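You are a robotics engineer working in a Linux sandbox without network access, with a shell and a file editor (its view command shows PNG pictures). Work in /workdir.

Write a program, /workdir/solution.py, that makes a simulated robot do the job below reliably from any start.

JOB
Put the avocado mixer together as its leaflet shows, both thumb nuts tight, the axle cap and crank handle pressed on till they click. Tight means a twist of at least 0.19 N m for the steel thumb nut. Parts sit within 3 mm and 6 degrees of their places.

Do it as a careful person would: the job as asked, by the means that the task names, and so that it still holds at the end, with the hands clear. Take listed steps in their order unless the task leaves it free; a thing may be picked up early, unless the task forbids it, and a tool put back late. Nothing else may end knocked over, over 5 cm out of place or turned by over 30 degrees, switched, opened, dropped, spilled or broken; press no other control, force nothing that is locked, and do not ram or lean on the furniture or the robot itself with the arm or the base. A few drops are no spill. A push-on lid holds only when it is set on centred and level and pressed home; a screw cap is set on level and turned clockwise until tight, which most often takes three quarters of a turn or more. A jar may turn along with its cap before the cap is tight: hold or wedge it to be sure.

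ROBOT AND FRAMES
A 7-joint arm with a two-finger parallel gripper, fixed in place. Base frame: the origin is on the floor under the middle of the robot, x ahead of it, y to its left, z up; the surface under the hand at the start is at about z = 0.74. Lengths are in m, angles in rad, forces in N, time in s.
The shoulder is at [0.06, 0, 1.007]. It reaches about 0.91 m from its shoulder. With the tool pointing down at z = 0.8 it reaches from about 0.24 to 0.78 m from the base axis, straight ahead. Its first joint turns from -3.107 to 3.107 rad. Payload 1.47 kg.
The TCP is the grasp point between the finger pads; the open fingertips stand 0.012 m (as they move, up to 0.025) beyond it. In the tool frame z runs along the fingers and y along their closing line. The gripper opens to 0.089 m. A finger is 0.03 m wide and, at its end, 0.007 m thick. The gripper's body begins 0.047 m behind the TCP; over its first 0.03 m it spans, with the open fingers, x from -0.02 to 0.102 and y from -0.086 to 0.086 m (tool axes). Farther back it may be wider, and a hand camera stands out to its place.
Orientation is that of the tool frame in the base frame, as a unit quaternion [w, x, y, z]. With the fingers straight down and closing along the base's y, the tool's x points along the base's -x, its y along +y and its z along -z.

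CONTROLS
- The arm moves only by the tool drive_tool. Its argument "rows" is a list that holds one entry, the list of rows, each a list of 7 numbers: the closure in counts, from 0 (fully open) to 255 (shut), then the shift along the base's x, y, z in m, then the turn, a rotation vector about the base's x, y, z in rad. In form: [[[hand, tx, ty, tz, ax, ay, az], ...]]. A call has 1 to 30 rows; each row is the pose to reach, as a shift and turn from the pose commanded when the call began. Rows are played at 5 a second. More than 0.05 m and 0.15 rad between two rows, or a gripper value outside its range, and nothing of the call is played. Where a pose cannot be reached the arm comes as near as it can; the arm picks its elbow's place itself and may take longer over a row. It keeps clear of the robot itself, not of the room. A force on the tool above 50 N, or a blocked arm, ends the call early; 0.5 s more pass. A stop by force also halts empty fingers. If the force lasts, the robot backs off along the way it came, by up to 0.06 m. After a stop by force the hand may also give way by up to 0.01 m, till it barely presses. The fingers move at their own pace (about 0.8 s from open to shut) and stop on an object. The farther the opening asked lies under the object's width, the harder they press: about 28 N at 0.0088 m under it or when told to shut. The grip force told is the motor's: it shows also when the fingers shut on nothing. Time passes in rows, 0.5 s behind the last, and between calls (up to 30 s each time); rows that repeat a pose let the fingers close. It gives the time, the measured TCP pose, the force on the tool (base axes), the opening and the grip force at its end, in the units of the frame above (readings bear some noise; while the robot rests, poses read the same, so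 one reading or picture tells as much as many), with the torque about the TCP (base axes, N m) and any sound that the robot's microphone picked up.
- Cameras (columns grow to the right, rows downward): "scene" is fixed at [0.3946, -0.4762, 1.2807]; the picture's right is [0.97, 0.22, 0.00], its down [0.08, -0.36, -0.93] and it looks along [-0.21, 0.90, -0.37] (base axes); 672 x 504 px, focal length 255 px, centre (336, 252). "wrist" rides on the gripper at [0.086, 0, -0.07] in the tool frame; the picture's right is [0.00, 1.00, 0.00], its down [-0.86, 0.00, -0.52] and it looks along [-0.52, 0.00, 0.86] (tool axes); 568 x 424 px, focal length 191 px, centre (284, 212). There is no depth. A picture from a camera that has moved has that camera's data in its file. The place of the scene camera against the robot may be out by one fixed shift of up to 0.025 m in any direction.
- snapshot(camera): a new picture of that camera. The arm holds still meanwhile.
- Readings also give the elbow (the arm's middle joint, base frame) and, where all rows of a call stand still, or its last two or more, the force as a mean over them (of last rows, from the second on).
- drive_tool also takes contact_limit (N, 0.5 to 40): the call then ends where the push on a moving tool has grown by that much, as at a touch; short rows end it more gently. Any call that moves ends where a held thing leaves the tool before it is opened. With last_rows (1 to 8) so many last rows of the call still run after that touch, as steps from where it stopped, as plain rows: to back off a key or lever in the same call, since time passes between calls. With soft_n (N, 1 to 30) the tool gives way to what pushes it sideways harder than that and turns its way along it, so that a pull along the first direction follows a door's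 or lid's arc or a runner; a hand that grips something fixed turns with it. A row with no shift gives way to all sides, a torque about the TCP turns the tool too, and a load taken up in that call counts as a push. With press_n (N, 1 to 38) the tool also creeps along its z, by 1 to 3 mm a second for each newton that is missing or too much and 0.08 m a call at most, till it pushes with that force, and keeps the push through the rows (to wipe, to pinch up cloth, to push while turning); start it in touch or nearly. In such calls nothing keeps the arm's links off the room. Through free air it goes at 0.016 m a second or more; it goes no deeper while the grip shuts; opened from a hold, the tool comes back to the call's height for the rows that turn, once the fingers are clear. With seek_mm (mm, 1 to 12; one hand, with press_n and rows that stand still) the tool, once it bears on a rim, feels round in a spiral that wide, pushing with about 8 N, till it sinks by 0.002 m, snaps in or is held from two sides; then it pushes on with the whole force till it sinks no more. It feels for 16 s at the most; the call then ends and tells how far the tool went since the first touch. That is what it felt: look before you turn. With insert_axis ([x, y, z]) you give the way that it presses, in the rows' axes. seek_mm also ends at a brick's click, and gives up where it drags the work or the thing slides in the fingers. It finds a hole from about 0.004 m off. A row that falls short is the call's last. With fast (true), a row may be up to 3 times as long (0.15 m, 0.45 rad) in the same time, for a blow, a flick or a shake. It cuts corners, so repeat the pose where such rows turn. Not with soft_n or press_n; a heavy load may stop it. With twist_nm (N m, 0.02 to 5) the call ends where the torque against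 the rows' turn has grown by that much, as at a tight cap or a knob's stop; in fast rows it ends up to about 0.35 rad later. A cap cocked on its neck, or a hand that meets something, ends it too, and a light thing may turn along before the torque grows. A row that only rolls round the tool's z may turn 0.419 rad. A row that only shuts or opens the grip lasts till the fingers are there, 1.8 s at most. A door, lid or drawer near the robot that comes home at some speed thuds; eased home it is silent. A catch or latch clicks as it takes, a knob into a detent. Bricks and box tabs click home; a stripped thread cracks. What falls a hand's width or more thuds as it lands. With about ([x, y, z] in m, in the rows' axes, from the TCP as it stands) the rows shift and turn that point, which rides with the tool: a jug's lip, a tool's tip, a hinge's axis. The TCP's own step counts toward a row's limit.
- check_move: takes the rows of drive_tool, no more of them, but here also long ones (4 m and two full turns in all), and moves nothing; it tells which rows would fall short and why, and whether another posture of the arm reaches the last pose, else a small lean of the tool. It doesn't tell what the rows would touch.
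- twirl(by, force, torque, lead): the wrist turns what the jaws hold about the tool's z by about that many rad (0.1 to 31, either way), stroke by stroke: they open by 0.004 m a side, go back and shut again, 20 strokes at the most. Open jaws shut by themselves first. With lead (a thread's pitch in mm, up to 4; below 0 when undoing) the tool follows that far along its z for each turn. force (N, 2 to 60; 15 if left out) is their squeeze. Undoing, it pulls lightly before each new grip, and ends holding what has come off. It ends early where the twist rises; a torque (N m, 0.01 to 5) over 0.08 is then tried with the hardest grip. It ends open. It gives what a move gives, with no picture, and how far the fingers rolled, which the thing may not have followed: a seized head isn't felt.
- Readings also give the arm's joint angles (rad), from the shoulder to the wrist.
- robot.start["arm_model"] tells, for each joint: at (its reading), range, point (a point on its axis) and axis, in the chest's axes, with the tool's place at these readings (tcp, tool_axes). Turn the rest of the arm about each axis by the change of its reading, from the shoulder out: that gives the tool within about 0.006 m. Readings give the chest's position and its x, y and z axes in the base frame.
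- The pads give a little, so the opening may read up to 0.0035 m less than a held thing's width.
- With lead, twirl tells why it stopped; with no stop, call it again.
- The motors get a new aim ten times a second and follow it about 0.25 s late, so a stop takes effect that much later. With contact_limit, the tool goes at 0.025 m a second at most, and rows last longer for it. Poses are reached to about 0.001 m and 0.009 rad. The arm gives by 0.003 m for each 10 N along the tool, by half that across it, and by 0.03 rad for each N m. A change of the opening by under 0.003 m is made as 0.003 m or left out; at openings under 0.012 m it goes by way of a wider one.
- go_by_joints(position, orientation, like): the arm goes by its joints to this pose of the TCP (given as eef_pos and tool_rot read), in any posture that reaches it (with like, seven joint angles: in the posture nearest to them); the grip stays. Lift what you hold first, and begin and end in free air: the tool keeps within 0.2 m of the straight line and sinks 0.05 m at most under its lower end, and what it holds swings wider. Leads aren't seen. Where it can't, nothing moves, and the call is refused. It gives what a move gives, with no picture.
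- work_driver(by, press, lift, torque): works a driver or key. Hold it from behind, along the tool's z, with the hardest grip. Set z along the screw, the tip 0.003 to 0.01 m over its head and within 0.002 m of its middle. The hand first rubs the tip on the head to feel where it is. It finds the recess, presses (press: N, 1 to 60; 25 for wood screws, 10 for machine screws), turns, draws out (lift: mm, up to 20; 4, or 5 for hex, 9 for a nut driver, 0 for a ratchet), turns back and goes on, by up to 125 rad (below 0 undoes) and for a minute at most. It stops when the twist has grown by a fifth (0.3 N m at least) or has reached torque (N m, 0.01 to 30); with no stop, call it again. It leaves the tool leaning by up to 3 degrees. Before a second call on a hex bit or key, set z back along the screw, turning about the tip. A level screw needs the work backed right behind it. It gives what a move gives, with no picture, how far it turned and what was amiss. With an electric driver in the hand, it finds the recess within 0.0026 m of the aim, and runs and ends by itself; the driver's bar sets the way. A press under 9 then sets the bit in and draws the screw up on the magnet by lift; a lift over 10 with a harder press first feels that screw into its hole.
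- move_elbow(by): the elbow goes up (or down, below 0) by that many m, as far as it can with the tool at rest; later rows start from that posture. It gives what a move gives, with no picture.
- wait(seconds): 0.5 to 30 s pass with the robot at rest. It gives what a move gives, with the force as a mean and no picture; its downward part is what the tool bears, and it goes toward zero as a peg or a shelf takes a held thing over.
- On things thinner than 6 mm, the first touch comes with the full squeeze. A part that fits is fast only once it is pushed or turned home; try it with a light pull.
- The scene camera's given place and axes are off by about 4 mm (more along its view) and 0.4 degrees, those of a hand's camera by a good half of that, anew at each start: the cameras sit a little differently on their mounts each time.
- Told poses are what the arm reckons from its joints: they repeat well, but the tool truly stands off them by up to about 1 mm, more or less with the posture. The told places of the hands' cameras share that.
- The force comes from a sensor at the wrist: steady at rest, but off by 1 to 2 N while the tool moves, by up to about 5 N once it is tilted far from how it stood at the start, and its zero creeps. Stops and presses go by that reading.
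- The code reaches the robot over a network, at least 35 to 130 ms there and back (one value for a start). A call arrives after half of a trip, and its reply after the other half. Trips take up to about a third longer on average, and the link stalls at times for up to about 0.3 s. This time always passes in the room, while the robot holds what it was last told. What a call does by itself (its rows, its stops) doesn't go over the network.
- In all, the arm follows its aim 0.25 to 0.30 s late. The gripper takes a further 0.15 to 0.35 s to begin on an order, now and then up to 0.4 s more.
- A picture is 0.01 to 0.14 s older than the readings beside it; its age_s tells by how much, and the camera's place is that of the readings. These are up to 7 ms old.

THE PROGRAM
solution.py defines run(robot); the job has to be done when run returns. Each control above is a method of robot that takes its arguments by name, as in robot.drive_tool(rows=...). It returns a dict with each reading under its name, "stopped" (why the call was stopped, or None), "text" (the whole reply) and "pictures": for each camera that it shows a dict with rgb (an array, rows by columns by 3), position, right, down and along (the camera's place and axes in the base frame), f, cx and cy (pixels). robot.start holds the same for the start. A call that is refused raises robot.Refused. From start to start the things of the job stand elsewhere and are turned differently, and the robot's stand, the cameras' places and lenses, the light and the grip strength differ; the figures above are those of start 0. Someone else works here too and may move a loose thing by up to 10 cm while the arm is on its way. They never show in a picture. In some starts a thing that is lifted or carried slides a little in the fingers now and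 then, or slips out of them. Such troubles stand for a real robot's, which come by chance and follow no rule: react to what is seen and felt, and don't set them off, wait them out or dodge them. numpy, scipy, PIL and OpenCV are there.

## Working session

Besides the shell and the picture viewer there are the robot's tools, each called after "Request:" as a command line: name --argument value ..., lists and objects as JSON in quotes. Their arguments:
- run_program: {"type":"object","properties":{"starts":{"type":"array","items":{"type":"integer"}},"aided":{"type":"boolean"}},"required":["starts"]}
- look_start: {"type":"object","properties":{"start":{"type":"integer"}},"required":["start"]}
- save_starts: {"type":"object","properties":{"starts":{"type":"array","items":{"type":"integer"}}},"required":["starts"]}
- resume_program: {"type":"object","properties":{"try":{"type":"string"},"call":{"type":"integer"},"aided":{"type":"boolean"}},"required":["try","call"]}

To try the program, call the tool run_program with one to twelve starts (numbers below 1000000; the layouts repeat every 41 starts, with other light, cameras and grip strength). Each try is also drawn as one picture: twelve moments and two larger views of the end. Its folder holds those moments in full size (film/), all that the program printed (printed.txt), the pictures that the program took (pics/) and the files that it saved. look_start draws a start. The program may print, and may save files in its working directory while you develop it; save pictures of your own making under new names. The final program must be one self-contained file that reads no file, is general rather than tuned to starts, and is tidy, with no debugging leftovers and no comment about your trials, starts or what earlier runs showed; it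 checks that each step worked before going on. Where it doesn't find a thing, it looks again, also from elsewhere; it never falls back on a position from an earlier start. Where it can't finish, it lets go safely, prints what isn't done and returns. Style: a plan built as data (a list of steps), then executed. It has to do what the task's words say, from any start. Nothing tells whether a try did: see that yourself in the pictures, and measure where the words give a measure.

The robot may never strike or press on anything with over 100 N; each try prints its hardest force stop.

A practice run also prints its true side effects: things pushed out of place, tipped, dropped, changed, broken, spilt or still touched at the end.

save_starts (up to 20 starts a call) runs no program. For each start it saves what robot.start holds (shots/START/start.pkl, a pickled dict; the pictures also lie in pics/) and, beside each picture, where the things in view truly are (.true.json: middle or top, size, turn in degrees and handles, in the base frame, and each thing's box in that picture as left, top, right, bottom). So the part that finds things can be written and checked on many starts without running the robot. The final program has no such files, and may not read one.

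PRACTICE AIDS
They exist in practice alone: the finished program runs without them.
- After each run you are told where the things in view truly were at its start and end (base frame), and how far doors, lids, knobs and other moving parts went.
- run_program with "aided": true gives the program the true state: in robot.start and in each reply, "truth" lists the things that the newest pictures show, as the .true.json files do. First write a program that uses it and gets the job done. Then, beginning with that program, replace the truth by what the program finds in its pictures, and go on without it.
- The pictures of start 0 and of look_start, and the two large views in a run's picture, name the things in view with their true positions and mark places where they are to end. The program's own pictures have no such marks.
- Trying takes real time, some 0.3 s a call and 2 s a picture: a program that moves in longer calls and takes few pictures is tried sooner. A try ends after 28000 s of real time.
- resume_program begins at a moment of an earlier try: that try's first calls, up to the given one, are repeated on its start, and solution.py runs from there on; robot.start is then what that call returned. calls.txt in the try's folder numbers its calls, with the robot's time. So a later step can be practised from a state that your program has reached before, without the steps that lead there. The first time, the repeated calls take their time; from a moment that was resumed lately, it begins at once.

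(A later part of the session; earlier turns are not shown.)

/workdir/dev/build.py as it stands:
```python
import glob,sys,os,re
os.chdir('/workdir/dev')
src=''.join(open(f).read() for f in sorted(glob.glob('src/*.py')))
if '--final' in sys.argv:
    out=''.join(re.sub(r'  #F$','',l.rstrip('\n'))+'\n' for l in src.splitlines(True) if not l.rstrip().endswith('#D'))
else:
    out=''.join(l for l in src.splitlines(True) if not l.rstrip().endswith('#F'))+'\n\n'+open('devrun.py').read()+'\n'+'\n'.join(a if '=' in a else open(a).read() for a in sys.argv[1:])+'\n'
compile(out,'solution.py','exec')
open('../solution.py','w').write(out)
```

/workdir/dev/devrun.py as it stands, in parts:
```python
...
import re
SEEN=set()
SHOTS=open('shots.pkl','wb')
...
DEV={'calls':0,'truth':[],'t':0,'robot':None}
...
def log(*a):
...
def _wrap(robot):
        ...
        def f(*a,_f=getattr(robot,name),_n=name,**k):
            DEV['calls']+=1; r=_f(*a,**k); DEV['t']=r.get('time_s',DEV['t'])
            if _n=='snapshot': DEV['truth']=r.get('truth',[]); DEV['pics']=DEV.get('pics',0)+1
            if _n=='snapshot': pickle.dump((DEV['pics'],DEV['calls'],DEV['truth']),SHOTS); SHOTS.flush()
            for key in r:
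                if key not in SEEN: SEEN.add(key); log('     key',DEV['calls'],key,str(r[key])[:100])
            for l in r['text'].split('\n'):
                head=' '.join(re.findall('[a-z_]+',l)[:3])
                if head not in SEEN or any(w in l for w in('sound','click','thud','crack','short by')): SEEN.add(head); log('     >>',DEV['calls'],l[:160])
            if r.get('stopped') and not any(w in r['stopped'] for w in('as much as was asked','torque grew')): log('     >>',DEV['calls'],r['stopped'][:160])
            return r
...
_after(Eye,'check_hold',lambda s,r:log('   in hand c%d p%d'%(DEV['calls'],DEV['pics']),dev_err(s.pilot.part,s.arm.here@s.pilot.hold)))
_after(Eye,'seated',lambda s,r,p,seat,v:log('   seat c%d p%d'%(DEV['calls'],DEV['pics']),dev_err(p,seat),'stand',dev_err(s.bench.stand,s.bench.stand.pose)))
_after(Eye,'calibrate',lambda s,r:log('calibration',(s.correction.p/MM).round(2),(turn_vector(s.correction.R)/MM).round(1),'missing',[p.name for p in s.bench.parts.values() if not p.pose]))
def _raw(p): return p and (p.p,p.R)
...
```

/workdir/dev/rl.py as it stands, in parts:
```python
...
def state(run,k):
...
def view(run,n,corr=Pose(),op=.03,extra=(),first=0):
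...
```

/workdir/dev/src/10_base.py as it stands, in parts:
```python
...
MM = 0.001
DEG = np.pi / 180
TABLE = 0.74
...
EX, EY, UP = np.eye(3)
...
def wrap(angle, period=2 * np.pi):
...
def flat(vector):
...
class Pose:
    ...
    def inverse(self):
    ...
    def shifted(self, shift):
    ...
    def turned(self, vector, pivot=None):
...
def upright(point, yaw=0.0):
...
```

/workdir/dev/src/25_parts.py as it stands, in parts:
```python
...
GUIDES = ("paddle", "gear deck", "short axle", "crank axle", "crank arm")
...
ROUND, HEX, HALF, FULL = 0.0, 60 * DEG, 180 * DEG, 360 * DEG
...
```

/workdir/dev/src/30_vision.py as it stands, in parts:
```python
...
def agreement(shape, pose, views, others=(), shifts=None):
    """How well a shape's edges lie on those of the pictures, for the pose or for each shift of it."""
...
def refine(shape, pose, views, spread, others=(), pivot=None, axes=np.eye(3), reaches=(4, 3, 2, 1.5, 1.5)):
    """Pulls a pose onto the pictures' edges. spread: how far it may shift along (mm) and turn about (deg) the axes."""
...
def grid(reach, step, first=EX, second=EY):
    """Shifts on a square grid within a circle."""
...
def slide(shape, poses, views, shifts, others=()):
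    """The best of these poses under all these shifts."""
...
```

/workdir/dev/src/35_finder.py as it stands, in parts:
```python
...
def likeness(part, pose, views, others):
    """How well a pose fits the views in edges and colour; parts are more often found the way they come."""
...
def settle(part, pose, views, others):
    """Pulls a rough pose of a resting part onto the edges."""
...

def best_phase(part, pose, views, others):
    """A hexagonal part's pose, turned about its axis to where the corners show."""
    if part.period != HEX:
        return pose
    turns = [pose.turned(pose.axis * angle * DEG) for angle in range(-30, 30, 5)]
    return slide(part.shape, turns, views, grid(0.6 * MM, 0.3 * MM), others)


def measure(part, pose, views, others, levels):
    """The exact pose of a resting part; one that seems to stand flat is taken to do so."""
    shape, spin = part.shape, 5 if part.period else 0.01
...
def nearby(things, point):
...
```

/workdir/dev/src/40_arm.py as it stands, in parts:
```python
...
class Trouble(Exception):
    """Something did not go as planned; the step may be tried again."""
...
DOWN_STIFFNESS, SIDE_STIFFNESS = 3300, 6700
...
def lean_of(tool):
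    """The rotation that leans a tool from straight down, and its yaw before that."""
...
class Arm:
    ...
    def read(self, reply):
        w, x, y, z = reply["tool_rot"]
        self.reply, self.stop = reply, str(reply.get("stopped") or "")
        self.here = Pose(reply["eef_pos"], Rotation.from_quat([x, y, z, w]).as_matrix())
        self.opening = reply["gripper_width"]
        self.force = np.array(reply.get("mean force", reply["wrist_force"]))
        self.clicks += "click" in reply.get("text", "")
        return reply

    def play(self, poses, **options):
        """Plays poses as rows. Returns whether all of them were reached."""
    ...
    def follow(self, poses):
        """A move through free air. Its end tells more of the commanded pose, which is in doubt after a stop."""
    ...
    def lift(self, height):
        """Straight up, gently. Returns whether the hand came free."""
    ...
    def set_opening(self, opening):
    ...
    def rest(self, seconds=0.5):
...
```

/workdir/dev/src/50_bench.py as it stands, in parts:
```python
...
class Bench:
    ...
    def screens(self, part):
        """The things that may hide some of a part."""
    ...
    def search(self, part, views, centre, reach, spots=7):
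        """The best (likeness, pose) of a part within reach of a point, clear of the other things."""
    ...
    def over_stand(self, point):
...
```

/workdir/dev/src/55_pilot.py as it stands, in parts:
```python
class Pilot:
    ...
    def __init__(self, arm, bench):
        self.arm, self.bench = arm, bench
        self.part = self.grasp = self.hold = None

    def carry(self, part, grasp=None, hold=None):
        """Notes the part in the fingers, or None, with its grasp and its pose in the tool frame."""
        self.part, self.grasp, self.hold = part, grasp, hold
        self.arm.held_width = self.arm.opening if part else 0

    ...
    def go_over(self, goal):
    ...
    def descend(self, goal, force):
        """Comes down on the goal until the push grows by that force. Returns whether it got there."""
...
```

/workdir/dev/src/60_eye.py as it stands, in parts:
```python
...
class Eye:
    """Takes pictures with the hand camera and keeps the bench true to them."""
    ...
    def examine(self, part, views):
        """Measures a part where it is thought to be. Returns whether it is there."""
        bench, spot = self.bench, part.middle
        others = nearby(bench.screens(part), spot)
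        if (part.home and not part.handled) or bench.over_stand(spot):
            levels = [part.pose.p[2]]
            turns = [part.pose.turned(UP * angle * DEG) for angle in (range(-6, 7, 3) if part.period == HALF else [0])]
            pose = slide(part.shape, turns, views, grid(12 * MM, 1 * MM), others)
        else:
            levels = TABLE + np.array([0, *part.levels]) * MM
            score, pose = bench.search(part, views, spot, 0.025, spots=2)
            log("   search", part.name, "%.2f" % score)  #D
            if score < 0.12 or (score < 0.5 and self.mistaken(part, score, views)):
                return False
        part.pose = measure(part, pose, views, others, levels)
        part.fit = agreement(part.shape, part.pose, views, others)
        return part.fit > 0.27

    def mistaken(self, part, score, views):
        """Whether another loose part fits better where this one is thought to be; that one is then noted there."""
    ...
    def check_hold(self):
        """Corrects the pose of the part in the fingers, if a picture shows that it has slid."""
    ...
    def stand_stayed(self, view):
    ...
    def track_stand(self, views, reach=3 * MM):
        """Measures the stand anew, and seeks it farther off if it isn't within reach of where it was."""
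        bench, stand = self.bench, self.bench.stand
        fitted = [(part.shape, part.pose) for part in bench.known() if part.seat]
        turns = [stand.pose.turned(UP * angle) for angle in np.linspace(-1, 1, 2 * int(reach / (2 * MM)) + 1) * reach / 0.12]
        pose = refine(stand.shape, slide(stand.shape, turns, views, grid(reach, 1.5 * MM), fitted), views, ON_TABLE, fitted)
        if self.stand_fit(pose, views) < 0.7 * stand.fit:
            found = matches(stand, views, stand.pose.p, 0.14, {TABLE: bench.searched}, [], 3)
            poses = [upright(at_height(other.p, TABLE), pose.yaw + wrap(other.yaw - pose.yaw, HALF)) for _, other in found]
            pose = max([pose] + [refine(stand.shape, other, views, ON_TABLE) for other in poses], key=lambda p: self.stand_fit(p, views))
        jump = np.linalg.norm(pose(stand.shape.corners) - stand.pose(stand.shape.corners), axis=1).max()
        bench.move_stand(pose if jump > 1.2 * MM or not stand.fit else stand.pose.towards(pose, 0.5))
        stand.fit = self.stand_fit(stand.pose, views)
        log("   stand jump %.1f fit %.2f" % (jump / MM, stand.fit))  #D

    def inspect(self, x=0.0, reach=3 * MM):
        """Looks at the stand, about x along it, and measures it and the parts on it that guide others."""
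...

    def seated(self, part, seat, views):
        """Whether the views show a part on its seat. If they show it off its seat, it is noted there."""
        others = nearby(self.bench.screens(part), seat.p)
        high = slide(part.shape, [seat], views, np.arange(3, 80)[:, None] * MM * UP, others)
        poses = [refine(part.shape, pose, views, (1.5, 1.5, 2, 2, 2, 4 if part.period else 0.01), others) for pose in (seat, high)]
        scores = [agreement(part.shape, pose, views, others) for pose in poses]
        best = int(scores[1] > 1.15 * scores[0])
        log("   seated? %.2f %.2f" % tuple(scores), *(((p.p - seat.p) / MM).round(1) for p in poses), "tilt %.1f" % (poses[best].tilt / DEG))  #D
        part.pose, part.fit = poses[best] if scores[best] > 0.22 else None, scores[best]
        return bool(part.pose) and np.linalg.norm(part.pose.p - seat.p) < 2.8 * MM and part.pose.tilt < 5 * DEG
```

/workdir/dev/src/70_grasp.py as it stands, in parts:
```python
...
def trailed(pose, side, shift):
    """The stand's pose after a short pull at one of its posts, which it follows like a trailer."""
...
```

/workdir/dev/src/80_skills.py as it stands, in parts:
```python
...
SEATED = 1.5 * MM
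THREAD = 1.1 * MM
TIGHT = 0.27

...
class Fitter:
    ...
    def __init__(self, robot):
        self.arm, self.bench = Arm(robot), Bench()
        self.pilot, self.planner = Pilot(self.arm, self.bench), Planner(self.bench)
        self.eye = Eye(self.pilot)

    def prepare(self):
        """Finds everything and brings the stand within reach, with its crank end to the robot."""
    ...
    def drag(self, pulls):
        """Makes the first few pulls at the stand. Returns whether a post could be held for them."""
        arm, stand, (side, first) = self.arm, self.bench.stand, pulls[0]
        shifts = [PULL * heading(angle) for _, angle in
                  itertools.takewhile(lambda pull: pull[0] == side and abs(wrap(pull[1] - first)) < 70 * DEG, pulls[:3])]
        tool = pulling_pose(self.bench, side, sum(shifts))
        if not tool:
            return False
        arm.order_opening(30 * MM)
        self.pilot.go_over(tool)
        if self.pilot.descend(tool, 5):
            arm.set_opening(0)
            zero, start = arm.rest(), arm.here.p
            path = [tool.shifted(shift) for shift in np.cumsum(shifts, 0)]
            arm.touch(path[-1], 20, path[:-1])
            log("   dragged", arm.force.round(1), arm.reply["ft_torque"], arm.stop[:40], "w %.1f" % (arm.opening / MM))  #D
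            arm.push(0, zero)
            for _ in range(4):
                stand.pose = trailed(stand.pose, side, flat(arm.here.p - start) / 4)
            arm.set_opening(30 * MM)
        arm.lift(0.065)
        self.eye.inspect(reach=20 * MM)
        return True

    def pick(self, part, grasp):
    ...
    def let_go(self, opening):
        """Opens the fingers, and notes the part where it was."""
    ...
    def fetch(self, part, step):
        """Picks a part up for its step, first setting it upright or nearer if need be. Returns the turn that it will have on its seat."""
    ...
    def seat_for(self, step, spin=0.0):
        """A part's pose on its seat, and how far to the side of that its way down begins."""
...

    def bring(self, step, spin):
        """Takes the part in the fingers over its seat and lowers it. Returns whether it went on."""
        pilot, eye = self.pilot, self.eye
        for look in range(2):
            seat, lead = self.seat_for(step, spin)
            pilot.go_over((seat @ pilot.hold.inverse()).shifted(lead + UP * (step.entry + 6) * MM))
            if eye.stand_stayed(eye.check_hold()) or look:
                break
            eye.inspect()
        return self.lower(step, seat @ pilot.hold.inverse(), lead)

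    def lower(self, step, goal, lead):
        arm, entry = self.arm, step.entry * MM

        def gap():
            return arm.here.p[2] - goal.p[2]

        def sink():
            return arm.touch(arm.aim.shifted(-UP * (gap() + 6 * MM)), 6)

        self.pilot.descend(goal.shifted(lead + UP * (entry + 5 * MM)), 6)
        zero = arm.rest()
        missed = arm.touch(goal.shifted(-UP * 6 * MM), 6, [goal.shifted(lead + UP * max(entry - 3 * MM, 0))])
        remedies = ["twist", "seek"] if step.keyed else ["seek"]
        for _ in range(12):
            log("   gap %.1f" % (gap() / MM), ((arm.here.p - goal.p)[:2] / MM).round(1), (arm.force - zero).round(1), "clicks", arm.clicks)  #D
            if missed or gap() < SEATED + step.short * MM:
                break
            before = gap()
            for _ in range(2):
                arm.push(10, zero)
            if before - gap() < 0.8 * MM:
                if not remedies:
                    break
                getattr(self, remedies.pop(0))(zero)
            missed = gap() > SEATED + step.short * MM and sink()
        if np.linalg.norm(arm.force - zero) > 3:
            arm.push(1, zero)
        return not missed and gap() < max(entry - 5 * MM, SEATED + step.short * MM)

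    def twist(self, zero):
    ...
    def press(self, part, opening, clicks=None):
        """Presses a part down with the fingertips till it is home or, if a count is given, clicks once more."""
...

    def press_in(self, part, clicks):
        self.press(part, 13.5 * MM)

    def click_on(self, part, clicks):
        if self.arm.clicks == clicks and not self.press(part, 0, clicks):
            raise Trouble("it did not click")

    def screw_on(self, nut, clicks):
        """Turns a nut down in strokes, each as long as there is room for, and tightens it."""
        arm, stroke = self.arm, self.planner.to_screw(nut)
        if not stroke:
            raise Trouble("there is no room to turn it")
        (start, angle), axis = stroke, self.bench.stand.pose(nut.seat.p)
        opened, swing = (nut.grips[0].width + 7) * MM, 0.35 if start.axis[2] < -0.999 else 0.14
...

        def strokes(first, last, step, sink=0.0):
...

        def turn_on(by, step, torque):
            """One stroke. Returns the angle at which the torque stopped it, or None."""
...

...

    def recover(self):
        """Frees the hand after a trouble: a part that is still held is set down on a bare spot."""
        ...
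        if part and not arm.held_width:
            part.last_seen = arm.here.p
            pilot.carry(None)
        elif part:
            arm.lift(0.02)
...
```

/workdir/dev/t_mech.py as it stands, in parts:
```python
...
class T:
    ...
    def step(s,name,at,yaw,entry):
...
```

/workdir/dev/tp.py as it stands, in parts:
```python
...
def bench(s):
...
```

```bash
cd /workdir/dev; cat > ed.py <<'E'
def sub(f,a,b,n=1):
    f='/workdir/dev/'+(f if '.' in f else [g for g in __import__('glob').glob('src/*.py',root_dir='/workdir/dev') if f in g][0])
    s=open(f).read(); assert s.count(a)>=1,(f,a); assert n==0 or s.count(a)==1,('many',f,a); open(f,'w').write(s.replace(a,b))
def between(f,a,b,new):
    f='/workdir/dev/'+(f if '.' in f else [g for g in __import__('glob').glob('src/*.py',root_dir='/workdir/dev') if f in g][0])
    s=open(f).read(); i=s.index(a); j=s.index(b,i+1) if b else len(s); open(f,'w').write(s[:i]+new+s[j:])
E
python - <<'E'
from ed import *
sub('arm','''        self.clicks += "click" in reply.get("text", "")
''','''        self.torque = np.array(reply["ft_torque"])
        self.clicks += any(sound in str(reply.get("heard")) for sound in ("snap", "click"))
''')
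# finder: bars
sub('finder','''def best_phase(part, pose, views, others):
    """A hexagonal part's pose, turned about its axis to where the corners show."""
    if part.period != HEX:
        return pose
    turns = [pose.turned(pose.axis * angle * DEG) for angle in range(-30, 30, 5)]
    return slide(part.shape, turns, views, grid(0.6 * MM, 0.3 * MM), others)
''','''def best_phase(part, pose, views, others):
    """Turns a hexagonal part to where its corners show, and slides or turns a bar to where its holes do."""
    if part.period == HEX:
        turns = [pose.turned(pose.axis * angle * DEG) for angle in range(-30, 30, 5)]
        return slide(part.shape, turns, views, grid(0.6 * MM, 0.3 * MM), others)
    if part.period == FULL and part.shape.size > 0.1:
        shifts = np.arange(-40, 40, 0.7)[:, None] * MM * pose.R[:, 0]
        return slide(part.shape, [pose, pose.turned(pose.axis * HALF)], views, shifts, others)
    return pose
''')
between('eye','        if (part.home and not part.handled) or bench.over_stand(spot):','        part.pose = measure(','''        if (part.home or bench.over_stand(spot)) and part.pose.tilt < 10 * DEG:
            levels = [part.pose.p[2]]
            turns = [part.pose.turned(UP * angle * DEG) for angle in (range(-6, 7, 3) if part.period == HALF else [0])]
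            pose = slide(part.shape, turns, views, grid(12 * MM, 1 * MM), others)
        else:
            levels = TABLE + np.array([0, *part.levels]) * MM
            kept = settle(part, part.pose, views, others)
            score, pose = max(bench.search(part, views, spot, 0.025, spots=2), (likeness(part, kept, views, others), kept),
                              key=lambda entry: entry[0])
            log("   search", part.name, "%.2f" % score, pose is kept)  #D
            if score < 0.12 or (score < 0.5 and self.mistaken(part, score, views)):
                return False
''')
between('eye','    def seated(self',None,'''    def seated(self, part, seat, views, short=0.0):
        """Whether the views show a part on its seat, or at most that much short of it. Otherwise it is noted where they show it."""
        others = nearby(self.bench.screens(part), seat.p)
        starts = [slide(part.shape, [seat], views, np.arange(*heights)[:, None] * MM * UP, others) for heights in ((-4, 3), (3, 80))]
        poses = [refine(part.shape, pose, views, (1.5, 1.5, 2, 2, 2, 4 if part.period else 0.01), others) for pose in starts]
        scores = [agreement(part.shape, pose, views, others) for pose in poses]
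        best = int(scores[1] > 1.15 * scores[0])
        log("   seated? %.2f %.2f" % tuple(scores), *(((p.p - seat.p) / MM).round(1) for p in poses), "tilt %.1f" % (poses[best].tilt / DEG))  #D
        part.pose, part.fit = poses[best] if scores[best] > 0.22 else None, scores[best]
        off = poses[best].p - seat.p
        return bool(part.pose) and np.hypot(*off[:2]) < 3 * MM and off[2] < 2.5 * MM + short and part.pose.tilt < 5.5 * DEG
''')
sub('pilot','''        self.part = self.grasp = self.hold = None
''','''        self.part = self.grasp = self.hold = self.source = None
''')
sub('pilot','''        self.part, self.grasp, self.hold = part, grasp, hold
''','''        self.part, self.grasp, self.hold, self.source = part, grasp, hold, part and part.pose
''')
sub('skills','TIGHT = 0.27','SNUG, TIGHT = 0.11, 0.23')
between('skills','    def bring(self, step, spin):','    def lower(self','''    def bring(self, step, spin):
        """Takes the part in the fingers over its seat and lowers it. Returns how high it is left, or None if it met nothing."""
        pilot, eye = self.pilot, self.eye
        for look in range(2):
            seat, lead = self.seat_for(step, spin)
            pilot.go_over((seat @ pilot.hold.inverse()).shifted(lead + UP * (step.entry + 6) * MM))
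            if eye.stand_stayed(eye.check_hold()) or look:
                break
            eye.inspect()
        return self.lower(step, seat @ pilot.hold.inverse(), lead)

''')
sub('skills','        return not missed and gap() < max(entry - 5 * MM, SEATED + step.short * MM)\n','        return None if missed else gap()\n')
between('skills','        def turn_on(by, step, torque):','    def recover(self):','''        def grip():
            arm.set_opening(0)
            if arm.opening < 22 * MM:
                raise Trouble("it is not on its post")

        def go_back(gone):
            arm.set_opening(opened)
            arm.follow(strokes(max(gone, 0.01), 0, swing))

        def run_down():
            """A quick stroke. Returns whether the torque stopped it."""
            grip()
            arm.play(strokes(0, angle, swing, THREAD), twist_nm=SNUG)
            gone, stopped = wrap(lean_of(start)[1] - lean_of(arm.aim)[1] - angle / 2) + angle / 2, "torque" in arm.stop
            log("   turn %.0f" % (gone / DEG), stopped, arm.torque[2], arm.force.round(1))  #D
            go_back(gone)
            return stopped

        def tighten():
            """A slow stroke, in which the fingers slip in the end. Returns the torque that the nut bore before that."""
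            by, zero, torques = min(angle, 56 * DEG), arm.torque[2], []
            grip()
            for pose in strokes(0, by, 7 * DEG, THREAD):
                arm.play([pose])
                torques.append(arm.torque[2] - zero)
            log("   tighten", zero, np.round(torques, 2))  #D
            go_back(by)
            return max(torques[:-2])

        arm.lift(0.015)
        self.pilot.go_over(start)
        if not self.pilot.descend(start, 5):
            raise Trouble("the fingers met something beside it")
        zero = arm.rest()
        grip()
        centring = flat(arm.rest() - zero) / SIDE_STIFFNESS
        start, axis = start.shifted(centring), axis + centring
        for _ in range(int(9 * FULL / angle)):
            if run_down() and any(tighten() > TIGHT for _ in range(2)):
                nut.pose = self.bench.stand.pose @ nut.seat
                return
        raise Trouble("it does not get tight")

    def place(self, part, step):
        """Takes a part to its seat and lets it go there; one that sticks is lifted off and tried again."""
        spin = self.fetch(part, step)
        for last in (False, False, True):
            self.clicks = self.arm.clicks
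            gap = self.bring(step, spin)
            if gap is not None and gap < max(SEATED + step.short * MM, last * (step.entry - 5) * MM):
                self.let_go(self.pilot.grasp.eased)
                part.seat = self.bench.stand.pose.inverse() @ upright(self.seat_for(step)[0].p, part.pose.yaw)
                return
            self.arm.lift((step.entry + 8) * MM - (gap or 0))
            self.eye.inspect(self.bench.stand.pose.inverse()(self.seat_for(step)[0].p)[0], 5 * MM)
        raise Trouble("it does not go on")

    def sits(self, part, seat, short=0.0):
        """Looks whether a part is on a seat, given in the stand's frame, and notes the outcome."""
        stand = self.bench.stand
        views = self.eye.inspect(0.7 * seat.p[0])
        guide = part.seat and part.name in GUIDES and part.pose
        pose = upright(stand.pose(seat.p), (guide or stand.pose @ seat).yaw)
        part.seat = seat if self.eye.seated(part, pose, views, short) else None
        if part.seat:
            part.pose = guide or pose
        return bool(part.seat)

    def fit(self, step):
        """Does one step and checks it. A part that was lost over the stand may have fallen into place."""
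        part, stand = self.bench.parts[step.part], self.bench.stand
        if not part.pose and part.last_seen is not None and self.bench.over_stand(part.last_seen):
            self.clicks = self.arm.clicks
            self.sits(part, stand.pose.inverse() @ self.seat_for(step)[0], step.short * MM)
        if not part.seat:
            self.place(part, step)
        if step.finish:
            getattr(self, step.finish)(part)
        self.arm.lift(0.025)
        if not self.sits(part, part.seat):
            raise Trouble("it does not sit in its place")

''')
sub('skills','''            part.last_seen = arm.here.p
''','''            part.last_seen = (arm.here @ pilot.hold)(part.shape.middle)
            if np.linalg.norm(flat(part.last_seen - pilot.source(part.shape.middle))) < 0.02:
                part.pose = pilot.source
''')
sub('skills','def press_in(self, part, clicks):','def press_in(self, part):')
sub('skills','''def click_on(self, part, clicks):
        if self.arm.clicks == clicks and not self.press(part, 0, clicks):''','''def click_on(self, part):
        if self.arm.clicks == self.clicks and not self.press(part, 0, self.clicks):''')
sub('skills','def screw_on(self, nut, clicks):','def screw_on(self, nut):')
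sub('skills','''        self.eye = Eye(self.pilot)
''','''        self.eye = Eye(self.pilot)
        self.clicks = 0
''')
between('devrun.py',"            for key in r:","            if r.get('stopped')","""            for key in r:
                if key not in SEEN and not key.startswith('stopped'): log('     >>',DEV['calls'],key,str(r[key])[:100])
""")
sub('devrun.py',"SEEN=set()","""SEEN={'text','time_s','eef_pos','tool_rot','wrist_force','ft_torque','gripper_width','gripper_force','joint angles','elbow',"joints allow a turn about the tool's z of",'chest position','chest axes','truth','pictures','taken','mean force'}""")
sub('devrun.py',"lambda s,r,p,seat,v:","lambda s,r,p,seat,v,*_:")
E
python build.py; python - <<'E'
from rl import *
run='019_start1'
B,c,s=state(run,3); d=B.parts['gear deck']
class A: pass
E=Eye.__new__(Eye); E.bench=B
V=[view(run,n,c,.033) for n in (44,45)]
print(E.examine(d,V),d.middle,d.fit)
d.pose=d.pose.shifted(d.pose.R[:,0]*.016).turned(UP*HALF)
print(E.examine(d,V),d.middle,d.fit,d.pose.yaw/DEG)
E
```

```text
   search gear deck 0.50 True
True [0.5379916  0.24939479 0.75414442] 0.6545658439841762
   search gear deck 0.43 False
True [0.53799172 0.24939414 0.75414724] 0.6543998767833222 -35.934388831379614
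```

```bash
cd /workdir/dev; python - <<'E'
from ed import *
sub('skills','''            for _ in range(4):
                stand.pose = trailed(''','''            log("   DRAG", side, stand.pose.p[:2].round(4), "%.1f" % (stand.pose.yaw / DEG), (arm.here.p - start)[:2].round(4), "tool %.0f" % (lean_of(tool)[1] / DEG))  #D
            for _ in range(4):
                stand.pose = trailed(''')
sub('skills','''        self.eye.inspect(reach=20 * MM)
''','''        self.eye.inspect(reach=20 * MM)
        log("   DRAGGED", stand.pose.p[:2].round(4), "%.1f" % (stand.pose.yaw / DEG))  #D
''')
E
cat > sm.py <<'E'
# compact summary of a run's logs: python sm.py 022 [starts]
import sys,glob,re
import numpy as np
for d in sorted(glob.glob(f'/workdir/runs/{sys.argv[1]}_start*'),key=lambda d:int(d.split('start')[1])):
    if len(sys.argv)>2 and d.split('start')[1] not in sys.argv[2:]: continue
    L=open(d+'/log.txt').read().split('\n'); print('#####',d.split('/')[-1]); head='prep'; shown=None; n=0; gaps=0
    for i,l in enumerate(L):
        s=l.strip(); show=False
        if s.startswith('=='): head=' '.join(s.split()[1:-2]); gaps=0; n=0
        if s.startswith('gap'): gaps+=1; show=gaps>1 or (L[i+1].strip().split() or [''])[0] in('gap','twist','seek')
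        if s.startswith(('TROUBLE','seek','tighten','not at','twist','NOTE')) or (s.startswith('>>') and 'out of reach, approached as far as the arm can row 1' not in s and 'heard snap' not in s): show=True
        if s.startswith('calibration') and 'missing []' not in s: show=True
        if s.startswith('press') and not L[i+1].strip().startswith(('press','>>')): show=True
        m=re.search(r'ERR \[([^\]]*)\]',s)
        if m and np.abs([float(x) for x in m.group(1).split()]).max()>2.6: show=True
        if s.startswith('located') and float(s.split('fit ')[1][:4])<.36: show=True
        if s.startswith('stand jump') and float(s.split()[2])>2 and head!='prep': show=True
        if s.startswith('plan') and 'pitch' in s and abs(float(s.split('pitch ')[1].split()[0]))>20: show=True
        if s.startswith('seated?'):
            a,b=map(float,s.split()[1:3]); show=a<.33 or b>1.1*a or float(s.split()[-1])>3.5
        if s.startswith('hold'):
            a,b=map(float,s.split()[1:3]); show=a<.3 or b>1.15*a
        if show:
            n+=1
            if n>12: continue
            if shown!=head: print(' ['+head+']'); shown=head
            print('   ',re.sub(r'\s+',' ',s)[:125])
E
python build.py
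```

```text
(no output)
```

Request:
run_program --starts '[1,2,3,4,5,7,8,10]' --aided true

```text
start 1: the program ran to its end; ended at 1068 s after 463 calls; force stops 0; side effects: none; picture: runs/022_start1/film.png
truly, at the start (base frame, m): mixer stand middle [0.644, 0.439, 0.831], turned -97.0 degrees; mixer bowl middle [0.461, 0.562, 0.778], turned 47.0 degrees; splash guard middle [0.754, 0.16, 0.751], turned -43.0 degrees; mashing paddle middle [0.291, 0.442, 0.82], turned -45.0 degrees; gear deck middle [0.538, 0.249, 0.756], turned -36.0 degrees; top plate middle [0.454, 0.2, 0.758], turned -56.0 degrees; short axle middle [0.608, 0.077, 0.772], turned -48.0 degrees; crank axle middle [0.64, 0.042, 0.791], turned -48.0 degrees; brass bushing middle [0.594, 0.024, 0.749], turned 138.0 degrees; small gear middle [0.208, 0.338, 0.75], turned -107.0 degrees; double gear middle [0.298, 0.546, 0.758], turned 64.0 degrees; drive gear middle [0.15, 0.466, 0.758], turned -179.0 degrees; spacer sleeve middle [0.652, -0.02, 0.759], turned -43.0 degrees; spacer sleeve middle [0.6, -0.053, 0.759], turned -142.0 degrees; crank arm middle [0.254, 0.263, 0.755], turned -60.0 degrees; steel thumb nut middle [0.374, 0.152, 0.747], turned -92.0 degrees
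truly, at the end (base frame, m): mixer stand middle [0.561, 0.381, 0.831], turned -53.0 degrees; mixer bowl middle [0.56, 0.381, 0.788], turned -33.0 degrees; splash guard middle [0.754, 0.16, 0.751], turned -43.0 degrees; mashing paddle middle [0.302, 0.35, 0.82], turned 8.0 degrees; gear deck middle [0.538, 0.249, 0.756], turned -36.0 degrees; top plate middle [0.454, 0.2, 0.758], turned -56.0 degrees; short axle middle [0.608, 0.077, 0.772], turned -48.0 degrees; crank axle middle [0.64, 0.042, 0.791], turned -48.0 degrees; brass bushing middle [0.594, 0.024, 0.749], turned 138.0 degrees; small gear middle [0.208, 0.338, 0.75], turned -107.0 degrees; double gear middle [0.298, 0.546, 0.758], turned 64.0 degrees; drive gear middle [0.15, 0.466, 0.758], turned -179.0 degrees; spacer sleeve middle [0.652, -0.02, 0.759], turned -43.0 degrees; spacer sleeve middle [0.6, -0.053, 0.759], turned -142.0 degrees; crank arm middle [0.254, 0.263, 0.755], turned -60.0 degrees; steel thumb nut middle [0.374, 0.152, 0.747], turned -92.0 degrees
[paddle c178]   TROUBLE it does not go on
[paddle c191]   TROUBLE it slipped out of the fingers
[paddle c284]   TROUBLE it is nowhere to be seen
[paddle c372]   TROUBLE it is nowhere to be seen
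[paddle c461]   TROUBLE it is nowhere to be seen
t=1068 calls=463 cpu=244 mem=315M
Stopped at the paddle: it is nowhere to be seen. Not fitted: paddle, splash guard, gear deck, bushing, short axle, crank axle, small gear, double gear, drive gear, first sleeve, second sleeve, top plate, first nut, second nut, crank arm, handle, cap.

start 2: the program ran to its end; ended at 873 s after 412 calls; force stops 0; side effects: taco shell2 broken; picture: runs/022_start2/film.png
truly, at the start (base frame, m): mixer stand middle [0.46, 0.435, 0.831], turned -46.0 degrees; mixer bowl middle [0.518, 0.66, 0.778], turned 71.0 degrees; splash guard middle [0.633, 0.279, 0.751], turned -45.0 degrees; mashing paddle middle [0.184, 0.548, 0.82], turned -45.0 degrees; gear deck middle [0.406, 0.329, 0.761], turned -41.0 degrees; top plate middle [0.357, 0.273, 0.758], turned -41.0 degrees; short axle middle [0.527, 0.221, 0.772], turned -26.0 degrees; crank axle middle [0.57, 0.2, 0.791], turned -26.0 degrees; brass bushing middle [0.708, 0.08, 0.749], turned -151.0 degrees; small gear middle [0.217, 0.69, 0.75], turned 158.0 degrees; double gear middle [0.131, 0.421, 0.758], turned -111.0 degrees; drive gear middle [0.287, 0.418, 0.757], turned 84.0 degrees; spacer sleeve middle [0.607, 0.04, 0.759], turned -81.0 degrees; spacer sleeve middle [0.742, 0.177, 0.759], turned -132.0 degrees; crank arm middle [0.049, 0.574, 0.749], turned -174.0 degrees; steel thumb nut middle [0.359, 0.178, 0.747], turned -60.0 degrees
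truly, at the end (base frame, m): mixer stand middle [0.46, 0.435, 0.831], turned -46.0 degrees; mixer bowl middle [0.46, 0.435, 0.788], turned -169.0 degrees; splash guard middle [0.46, 0.436, 0.831], turned -31.0 degrees; mashing paddle middle [0.46, 0.435, 0.824], turned -44.0 degrees; gear deck middle [0.46, 0.435, 0.858], turned -46.0 degrees; top plate middle [0.357, 0.273, 0.758], turned -41.0 degrees; short axle middle [0.482, 0.412, 0.88], turned 15.0 degrees; crank axle middle [0.504, 0.389, 0.899], turned 15.0 degrees; small gear middle [0.46, 0.435, 0.883], turned 16.0 degrees; double gear middle [0.029, 0.185, 0.063], turned 100.0 degrees; drive gear middle [0.287, 0.418, 0.757], turned 84.0 degrees; spacer sleeve middle [0.607, 0.04, 0.759], turned -81.0 degrees; spacer sleeve middle [0.742, 0.177, 0.759], turned -132.0 degrees; crank arm middle [0.049, 0.574, 0.749], turned -174.0 degrees; steel thumb nut middle [0.359, 0.178, 0.747], turned -60.0 degrees; steel thumb nut middle [0.496, 0.107, 0.747], turned -156.0 degrees
[double gear c231]   TROUBLE it slipped out of the fingers
[double gear c306]   TROUBLE it is nowhere to be seen
[double gear c383]   TROUBLE the fingers met something on their way down
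[double gear c401]   TROUBLE the fingers met something on their way down
[double gear c410]   TROUBLE the fingers met something on their way down
t=872 calls=412 cpu=170 mem=318M
Stopped at the double gear: the fingers met something on their way down. Not fitted: double gear, drive gear, first sleeve, second sleeve, top plate, first nut, second nut, crank arm, handle, cap.

start 3: the program ran to its end; ended at 486 s after 261 calls; force stops 0; side effects: none; picture: runs/022_start3/film.png
truly, at the start (base frame, m): mixer stand middle [0.403, 0.417, 0.831], turned -45.0 degrees; mixer bowl middle [0.339, 0.667, 0.778], turned 130.0 degrees; splash guard middle [0.571, 0.295, 0.751], turned 53.0 degrees; mashing paddle middle [0.185, 0.598, 0.82], turned -42.0 degrees; gear deck middle [0.335, 0.323, 0.761], turned -50.0 degrees; top plate middle [0.279, 0.275, 0.758], turned -50.0 degrees; short axle middle [0.483, 0.222, 0.772], turned -61.0 degrees; crank axle middle [0.506, 0.18, 0.791], turned -61.0 degrees; brass bushing middle [0.569, 0.152, 0.749], turned -126.0 degrees; small gear middle [0.51, 0.464, 0.75], turned -83.0 degrees; double gear middle [0.17, 0.472, 0.762], turned 133.0 degrees; drive gear middle [0.227, 0.184, 0.758], turned -6.0 degrees; spacer sleeve middle [0.515, 0.107, 0.759], turned 171.0 degrees; spacer sleeve middle [0.398, 0.139, 0.759], turned 139.0 degrees; crank arm middle [0.107, 0.433, 0.755], turned -26.0 degrees; steel thumb nut middle [0.456, 0.126, 0.747], turned -152.0 degrees
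truly, at the end (base frame, m): mixer stand middle [0.403, 0.417, 0.831], turned -45.0 degrees; mixer bowl middle [0.403, 0.417, 0.788], turned -155.0 degrees; splash guard middle [0.403, 0.418, 0.831], turned 68.0 degrees; mashing paddle middle [0.403, 0.417, 0.824], turned -45.0 degrees; gear deck middle [0.402, 0.417, 0.858], turned -45.0 degrees; top plate middle [0.279, 0.275, 0.758], turned -50.0 degrees; crank axle middle [0.448, 0.372, 0.899], turned -105.0 degrees; brass bushing middle [0.402, 0.417, 0.863], turned -96.0 degrees; small gear middle [0.402, 0.417, 0.883], turned 15.0 degrees; double gear middle [0.425, 0.395, 0.882], turned 63.0 degrees; drive gear middle [0.227, 0.184, 0.758], turned -6.0 degrees; spacer sleeve middle [0.515, 0.107, 0.759], turned 171.0 degrees; spacer sleeve middle [0.398, 0.139, 0.759], turned 139.0 degrees; crank arm middle [0.107, 0.433, 0.755], turned -26.0 degrees; steel thumb nut middle [0.456, 0.126, 0.747], turned -152.0 degrees; steel thumb nut middle [0.485, 0.028, 0.747], turned 47.0 degrees
[drive gear c251]   TROUBLE the arm did not get there (out of reach)
[drive gear c253]   TROUBLE the arm did not get there (out of reach)
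[drive gear c255]   TROUBLE the arm did not get there (out of reach)
[drive gear c257]   TROUBLE the arm did not get there (out of reach)
[drive gear c259]   TROUBLE the arm did not get there (out of reach)
t=486 calls=261 cpu=48 mem=248M
Stopped at the drive gear: the arm did not get there (out of reach). Not fitted: drive gear, first sleeve, second sleeve, top plate, first nut, second nut, crank arm, handle, cap.

start 4: the program ran to its end; ended at 294 s after 116 calls; force stops 0; side effects: none; picture: runs/022_start4/film.png
truly, at the start (base frame, m): mixer stand middle [0.596, 0.408, 0.831], turned -129.0 degrees; mixer bowl middle [0.519, 0.596, 0.778], turned -86.0 degrees; splash guard middle [0.797, 0.124, 0.751], turned 159.0 degrees; mashing paddle middle [0.266, 0.458, 0.82], turned -50.0 degrees; gear deck middle [0.462, 0.061, 0.746], turned 139.0 degrees; top plate middle [0.429, 0.221, 0.758], turned -43.0 degrees; crank axle middle [0.671, 0.18, 0.791], turned -55.0 degrees; brass bushing middle [0.37, 0.18, 0.749], turned 166.0 degrees; small gear middle [0.187, 0.416, 0.76], turned 31.0 degrees; double gear middle [0.367, 0.383, 0.768], turned -131.0 degrees; drive gear middle [0.3, 0.322, 0.768], turned 27.0 degrees; spacer sleeve middle [0.734, -0.014, 0.759], turned 124.0 degrees; spacer sleeve middle [0.606, 0.094, 0.759], turned 63.0 degrees; crank arm middle [0.14, 0.38, 0.755], turned 126.0 degrees; steel thumb nut middle [0.733, 0.258, 0.747], turned -167.0 degrees; steel thumb nut middle [0.594, 0.044, 0.747], turned -117.0 degrees
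truly, at the end (base frame, m): mixer stand middle [0.596, 0.408, 0.831], turned -129.0 degrees; mixer bowl middle [0.519, 0.596, 0.778], turned -86.0 degrees; splash guard middle [0.797, 0.124, 0.751], turned 159.0 degrees; mashing paddle middle [0.266, 0.458, 0.82], turned -50.0 degrees; gear deck middle [0.462, 0.061, 0.746], turned 139.0 degrees; top plate middle [0.429, 0.221, 0.758], turned -43.0 degrees; short axle middle [0.643, 0.22, 0.772], turned -55.0 degrees; crank axle middle [0.671, 0.18, 0.791], turned -55.0 degrees; brass bushing middle [0.37, 0.18, 0.749], turned 166.0 degrees; small gear middle [0.187, 0.416, 0.76], turned 31.0 degrees; double gear middle [0.367, 0.383, 0.768], turned -131.0 degrees; drive gear middle [0.3, 0.322, 0.768], turned 27.0 degrees; spacer sleeve middle [0.734, -0.014, 0.759], turned 124.0 degrees; spacer sleeve middle [0.606, 0.094, 0.759], turned 63.0 degrees; crank arm middle [0.14, 0.38, 0.755], turned 126.0 degrees; steel thumb nut middle [0.733, 0.258, 0.747], turned -167.0 degrees
[None c25]   TROUBLE row 21 steps farther than a row can; nothing moved
[None c48]   TROUBLE row 21 steps farther than a row can; nothing moved
[None c70]   TROUBLE row 21 steps farther than a row can; nothing moved
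[None c92]   TROUBLE row 21 steps farther than a row can; nothing moved
[None c114]   TROUBLE row 21 steps farther than a row can; nothing moved
t=294 calls=116 cpu=135 mem=306M
Stopped at the bowl: row 21 steps farther than a row can; nothing moved. Not fitted: bowl, paddle, splash guard, gear deck, bushing, short axle, crank axle, small gear, double gear, drive gear, first sleeve, second sleeve, top plate, first nut, second nut, crank arm, handle, cap.

start 5: the program ran to its end; ended at 1355 s after 753 calls; force stops 0; side effects: none; picture: runs/022_start5/film.png
truly, at the start (base frame, m): mixer stand middle [0.504, 0.396, 0.831], turned -127.0 degrees; mixer bowl middle [0.486, 0.624, 0.778], turned -147.0 degrees; splash guard middle [0.579, 0.246, 0.751], turned 39.0 degrees; mashing paddle middle [0.22, 0.442, 0.82], turned -45.0 degrees; gear deck middle [0.413, 0.231, 0.761], turned -50.0 degrees; top plate middle [0.356, 0.183, 0.758], turned -50.0 degrees; short axle middle [0.582, 0.084, 0.772], turned -24.0 degrees; crank axle middle [0.626, 0.064, 0.791], turned -24.0 degrees; brass bushing middle [0.324, 0.114, 0.749], turned 69.0 degrees; small gear middle [0.119, 0.489, 0.75], turned 92.0 degrees; double gear middle [0.127, 0.326, 0.758], turned -118.0 degrees; drive gear middle [0.068, 0.391, 0.758], turned 10.0 degrees; spacer sleeve middle [0.816, 0.133, 0.759], turned 176.0 degrees; spacer sleeve middle [0.458, 0.058, 0.759], turned 102.0 degrees; crank arm middle [0.208, 0.274, 0.749], turned 34.0 degrees; steel thumb nut middle [0.607, -0.044, 0.747], turned -173.0 degrees
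truly, at the end (base frame, m): mixer stand middle [0.423, 0.439, 0.831], turned -81.0 degrees; mixer bowl middle [0.423, 0.439, 0.788], turned 145.0 degrees; splash guard middle [0.423, 0.439, 0.831], turned 62.0 degrees; gear deck middle [0.423, 0.439, 0.858], turned -82.0 degrees; top plate middle [0.423, 0.439, 0.905], turned -82.0 degrees; double gear middle [0.428, 0.407, 0.882], turned -110.0 degrees; drive gear middle [0.432, 0.376, 0.882], turned -20.0 degrees; crank arm middle [0.426, 0.403, 0.928], turned 101.0 degrees; steel thumb nut middle [0.408, 0.538, 0.914], turned -133.0 degrees; steel thumb nut middle [0.438, 0.34, 0.914], turned 72.0 degrees; axle cap middle [0.431, 0.377, 0.943], turned 100.0 degrees; crank handle middle [0.421, 0.429, 0.952], turned 131.0 degrees; plate rest middle [0.383, 0.207, 0.747], turned -50.0 degrees; peg board middle [0.224, 0.398, 0.754], turned -45.0 degrees; axle holder middle [0.604, 0.074, 0.748], turned -24.0 degrees
[bushing c173]   TROUBLE the arm did not get there (out of reach)
[top plate c382]   TROUBLE it slipped out of the fingers
t=1355 calls=753 cpu=80 mem=297M
The mixer is put together.

start 7: the program ran to its end; ended at 1027 s after 610 calls; force stops 0; side effects: none; picture: runs/022_start7/film.png
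truly, at the start (base frame, m): mixer stand middle [0.531, 0.373, 0.831], turned -45.0 degrees; mixer bowl middle [0.438, 0.62, 0.778], turned -95.0 degrees; splash guard middle [0.676, 0.192, 0.751], turned -49.0 degrees; mashing paddle middle [0.235, 0.489, 0.82], turned -44.0 degrees; gear deck middle [0.464, 0.242, 0.761], turned -48.0 degrees; top plate middle [0.409, 0.192, 0.758], turned -48.0 degrees; short axle middle [0.567, 0.102, 0.772], turned -11.0 degrees; crank axle middle [0.614, 0.093, 0.791], turned -11.0 degrees; brass bushing middle [0.542, 0.02, 0.749], turned 13.0 degrees; small gear middle [0.388, 0.477, 0.75], turned -55.0 degrees; double gear middle [0.338, 0.382, 0.759], turned 69.0 degrees; drive gear middle [0.272, 0.572, 0.758], turned -113.0 degrees; spacer sleeve middle [0.591, -0.006, 0.759], turned 0.0 degrees; spacer sleeve middle [0.838, 0.073, 0.759], turned 158.0 degrees; crank arm middle [0.177, 0.379, 0.755], turned 128.0 degrees; steel thumb nut middle [0.728, 0.085, 0.747], turned 153.0 degrees
truly, at the end (base frame, m): mixer stand middle [0.531, 0.373, 0.831], turned -45.0 degrees; mixer bowl middle [0.532, 0.373, 0.788], turned 146.0 degrees; splash guard middle [0.532, 0.374, 0.831], turned -6.0 degrees; gear deck middle [0.532, 0.373, 0.858], turned -45.0 degrees; top plate middle [0.531, 0.373, 0.905], turned -45.0 degrees; double gear middle [0.554, 0.351, 0.882], turned -6.0 degrees; drive gear middle [0.577, 0.328, 0.882], turned -165.0 degrees; spacer sleeve middle [0.46, 0.444, 0.883], turned 46.0 degrees; crank arm middle [0.558, 0.348, 0.928], turned 134.0 degrees; steel thumb nut middle [0.461, 0.444, 0.914], turned -176.0 degrees; steel thumb nut middle [0.602, 0.302, 0.914], turned 55.0 degrees; axle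 cap middle [0.62, -0.041, 0.747], turned -46.0 degrees; crank handle middle [0.701, 0.459, 0.752], turned 121.0 degrees; plate rest middle [0.436, 0.216, 0.747], turned -48.0 degrees; axle holder middle [0.59, 0.098, 0.748], turned -11.0 degrees; peg board middle [0.24, 0.445, 0.754], turned -44.0 degrees
[handle c588]   TROUBLE there is no way to take it to its place
[handle c593]   TROUBLE there is no way to take it to its place
[handle c598]   TROUBLE there is no way to take it to its place
[handle c603]   TROUBLE there is no way to take it to its place
[handle c608]   TROUBLE there is no way to take it to its place
t=1027 calls=610 cpu=66 mem=272M
Stopped at the handle: there is no way to take it to its place. Not fitted: handle, cap.

start 8: the program ran to its end; ended at 284 s after 131 calls; force stops 0; side effects: none; picture: runs/022_start8/film.png
truly, at the start (base frame, m): mixer stand middle [0.516, 0.315, 0.831], turned -47.0 degrees; mixer bowl middle [0.543, 0.578, 0.778], turned -29.0 degrees; splash guard middle [0.65, 0.163, 0.751], turned -49.0 degrees; mashing paddle middle [0.22, 0.442, 0.82], turned -45.0 degrees; gear deck middle [0.317, 0.141, 0.746], turned -47.0 degrees; top plate middle [0.374, 0.193, 0.758], turned -42.0 degrees; short axle middle [0.551, 0.078, 0.772], turned -17.0 degrees; crank axle middle [0.597, 0.064, 0.791], turned -17.0 degrees; brass bushing middle [0.708, 0.068, 0.749], turned -73.0 degrees; small gear middle [0.192, 0.27, 0.75], turned 68.0 degrees; double gear middle [0.352, 0.615, 0.758], turned -53.0 degrees; drive gear middle [0.289, 0.486, 0.758], turned -25.0 degrees; spacer sleeve middle [0.527, 0.022, 0.759], turned 103.0 degrees; spacer sleeve middle [0.745, -0.005, 0.759], turned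 58.0 degrees; crank arm middle [0.132, 0.354, 0.749], turned 153.0 degrees; steel thumb nut middle [0.582, -0.092, 0.747], turned -97.0 degrees
truly, at the end (base frame, m): mixer stand middle [0.516, 0.315, 0.831], turned -47.0 degrees; mixer bowl middle [0.515, 0.315, 0.788], turned -179.0 degrees; splash guard middle [0.515, 0.316, 0.831], turned -36.0 degrees; mashing paddle middle [0.515, 0.315, 0.824], turned -47.0 degrees; gear deck middle [0.317, 0.141, 0.746], turned -47.0 degrees; top plate middle [0.374, 0.193, 0.758], turned -42.0 degrees; short axle middle [0.551, 0.078, 0.772], turned -17.0 degrees; crank axle middle [0.597, 0.064, 0.791], turned -17.0 degrees; brass bushing middle [0.708, 0.068, 0.749], turned -73.0 degrees; small gear middle [0.192, 0.27, 0.75], turned 68.0 degrees; double gear middle [0.352, 0.615, 0.758], turned -53.0 degrees; drive gear middle [0.289, 0.486, 0.758], turned -25.0 degrees; spacer sleeve middle [0.527, 0.022, 0.759], turned 103.0 degrees; spacer sleeve middle [0.745, -0.005, 0.759], turned 58.0 degrees; crank arm middle [0.132, 0.354, 0.749], turned 153.0 degrees; steel thumb nut middle [0.582, -0.092, 0.747], turned -97.0 degrees
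[gear deck c109]   TROUBLE the arm did not get there (out of reach)
[gear deck c114]   TROUBLE the arm did not get there (out of reach)
[gear deck c119]   TROUBLE the arm did not get there (out of reach)
[gear deck c124]   TROUBLE the arm did not get there (out of reach)
[gear deck c129]   TROUBLE the arm did not get there (out of reach)
t=284 calls=131 cpu=37 mem=247M
Stopped at the gear deck: the arm did not get there (out of reach). Not fitted: gear deck, bushing, short axle, crank axle, small gear, double gear, drive gear, first sleeve, second sleeve, top plate, first nut, second nut, crank arm, handle, cap.

start 10: the program ran to its end; ended at 277 s after 133 calls; force stops 0; side effects: none; picture: runs/022_start10/film.png
truly, at the start (base frame, m): mixer stand middle [0.552, 0.486, 0.831], turned -46.0 degrees; mixer bowl middle [0.423, 0.629, 0.778], turned -134.0 degrees; splash guard middle [0.724, 0.305, 0.751], turned -164.0 degrees; mashing paddle middle [0.219, 0.626, 0.82], turned -37.0 degrees; gear deck middle [0.446, 0.4, 0.761], turned -30.0 degrees; top plate middle [0.409, 0.335, 0.758], turned -30.0 degrees; short axle middle [0.503, 0.194, 0.772], turned -16.0 degrees; crank axle middle [0.55, 0.18, 0.791], turned -16.0 degrees; brass bushing middle [0.645, 0.199, 0.749], turned 127.0 degrees; small gear middle [0.345, 0.292, 0.75], turned 42.0 degrees; double gear middle [0.32, 0.551, 0.768], turned -123.0 degrees; drive gear middle [0.232, 0.327, 0.758], turned -78.0 degrees; spacer sleeve middle [0.755, 0.161, 0.759], turned 16.0 degrees; spacer sleeve middle [0.632, 0.045, 0.759], turned 105.0 degrees; crank arm middle [0.181, 0.451, 0.755], turned 167.0 degrees; steel thumb nut middle [0.593, 0.117, 0.747], turned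 -1.0 degrees
truly, at the end (base frame, m): mixer stand middle [0.552, 0.486, 0.831], turned -46.0 degrees; mixer bowl middle [0.552, 0.486, 0.788], turned -105.0 degrees; splash guard middle [0.552, 0.486, 0.831], turned -150.0 degrees; mashing paddle middle [0.552, 0.486, 0.824], turned -46.0 degrees; gear deck middle [0.446, 0.4, 0.761], turned -30.0 degrees; top plate middle [0.409, 0.335, 0.758], turned -30.0 degrees; short axle middle [0.503, 0.194, 0.772], turned -16.0 degrees; crank axle middle [0.55, 0.18, 0.791], turned -16.0 degrees; brass bushing middle [0.645, 0.199, 0.749], turned 127.0 degrees; small gear middle [0.345, 0.292, 0.75], turned 42.0 degrees; double gear middle [0.32, 0.551, 0.768], turned -123.0 degrees; drive gear middle [0.232, 0.327, 0.758], turned -78.0 degrees; spacer sleeve middle [0.755, 0.161, 0.759], turned 16.0 degrees; spacer sleeve middle [0.632, 0.045, 0.759], turned 105.0 degrees; crank arm middle [0.181, 0.451, 0.755], turned 167.0 degrees; steel thumb nut middle [0.593, 0.117, 0.747], turned -1.0 degrees
[gear deck c111]   TROUBLE there is no way to take it to its place
[gear deck c116]   TROUBLE there is no way to take it to its place
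[gear deck c121]   TROUBLE there is no way to take it to its place
[gear deck c126]   TROUBLE there is no way to take it to its place
[gear deck c131]   TROUBLE there is no way to take it to its place
t=277 calls=133 cpu=64 mem=272M
Stopped at the gear deck: there is no way to take it to its place. Not fitted: gear deck, bushing, short axle, crank axle, small gear, double gear, drive gear, first sleeve, second sleeve, top plate, first nut, second nut, crank arm, handle, cap.
```

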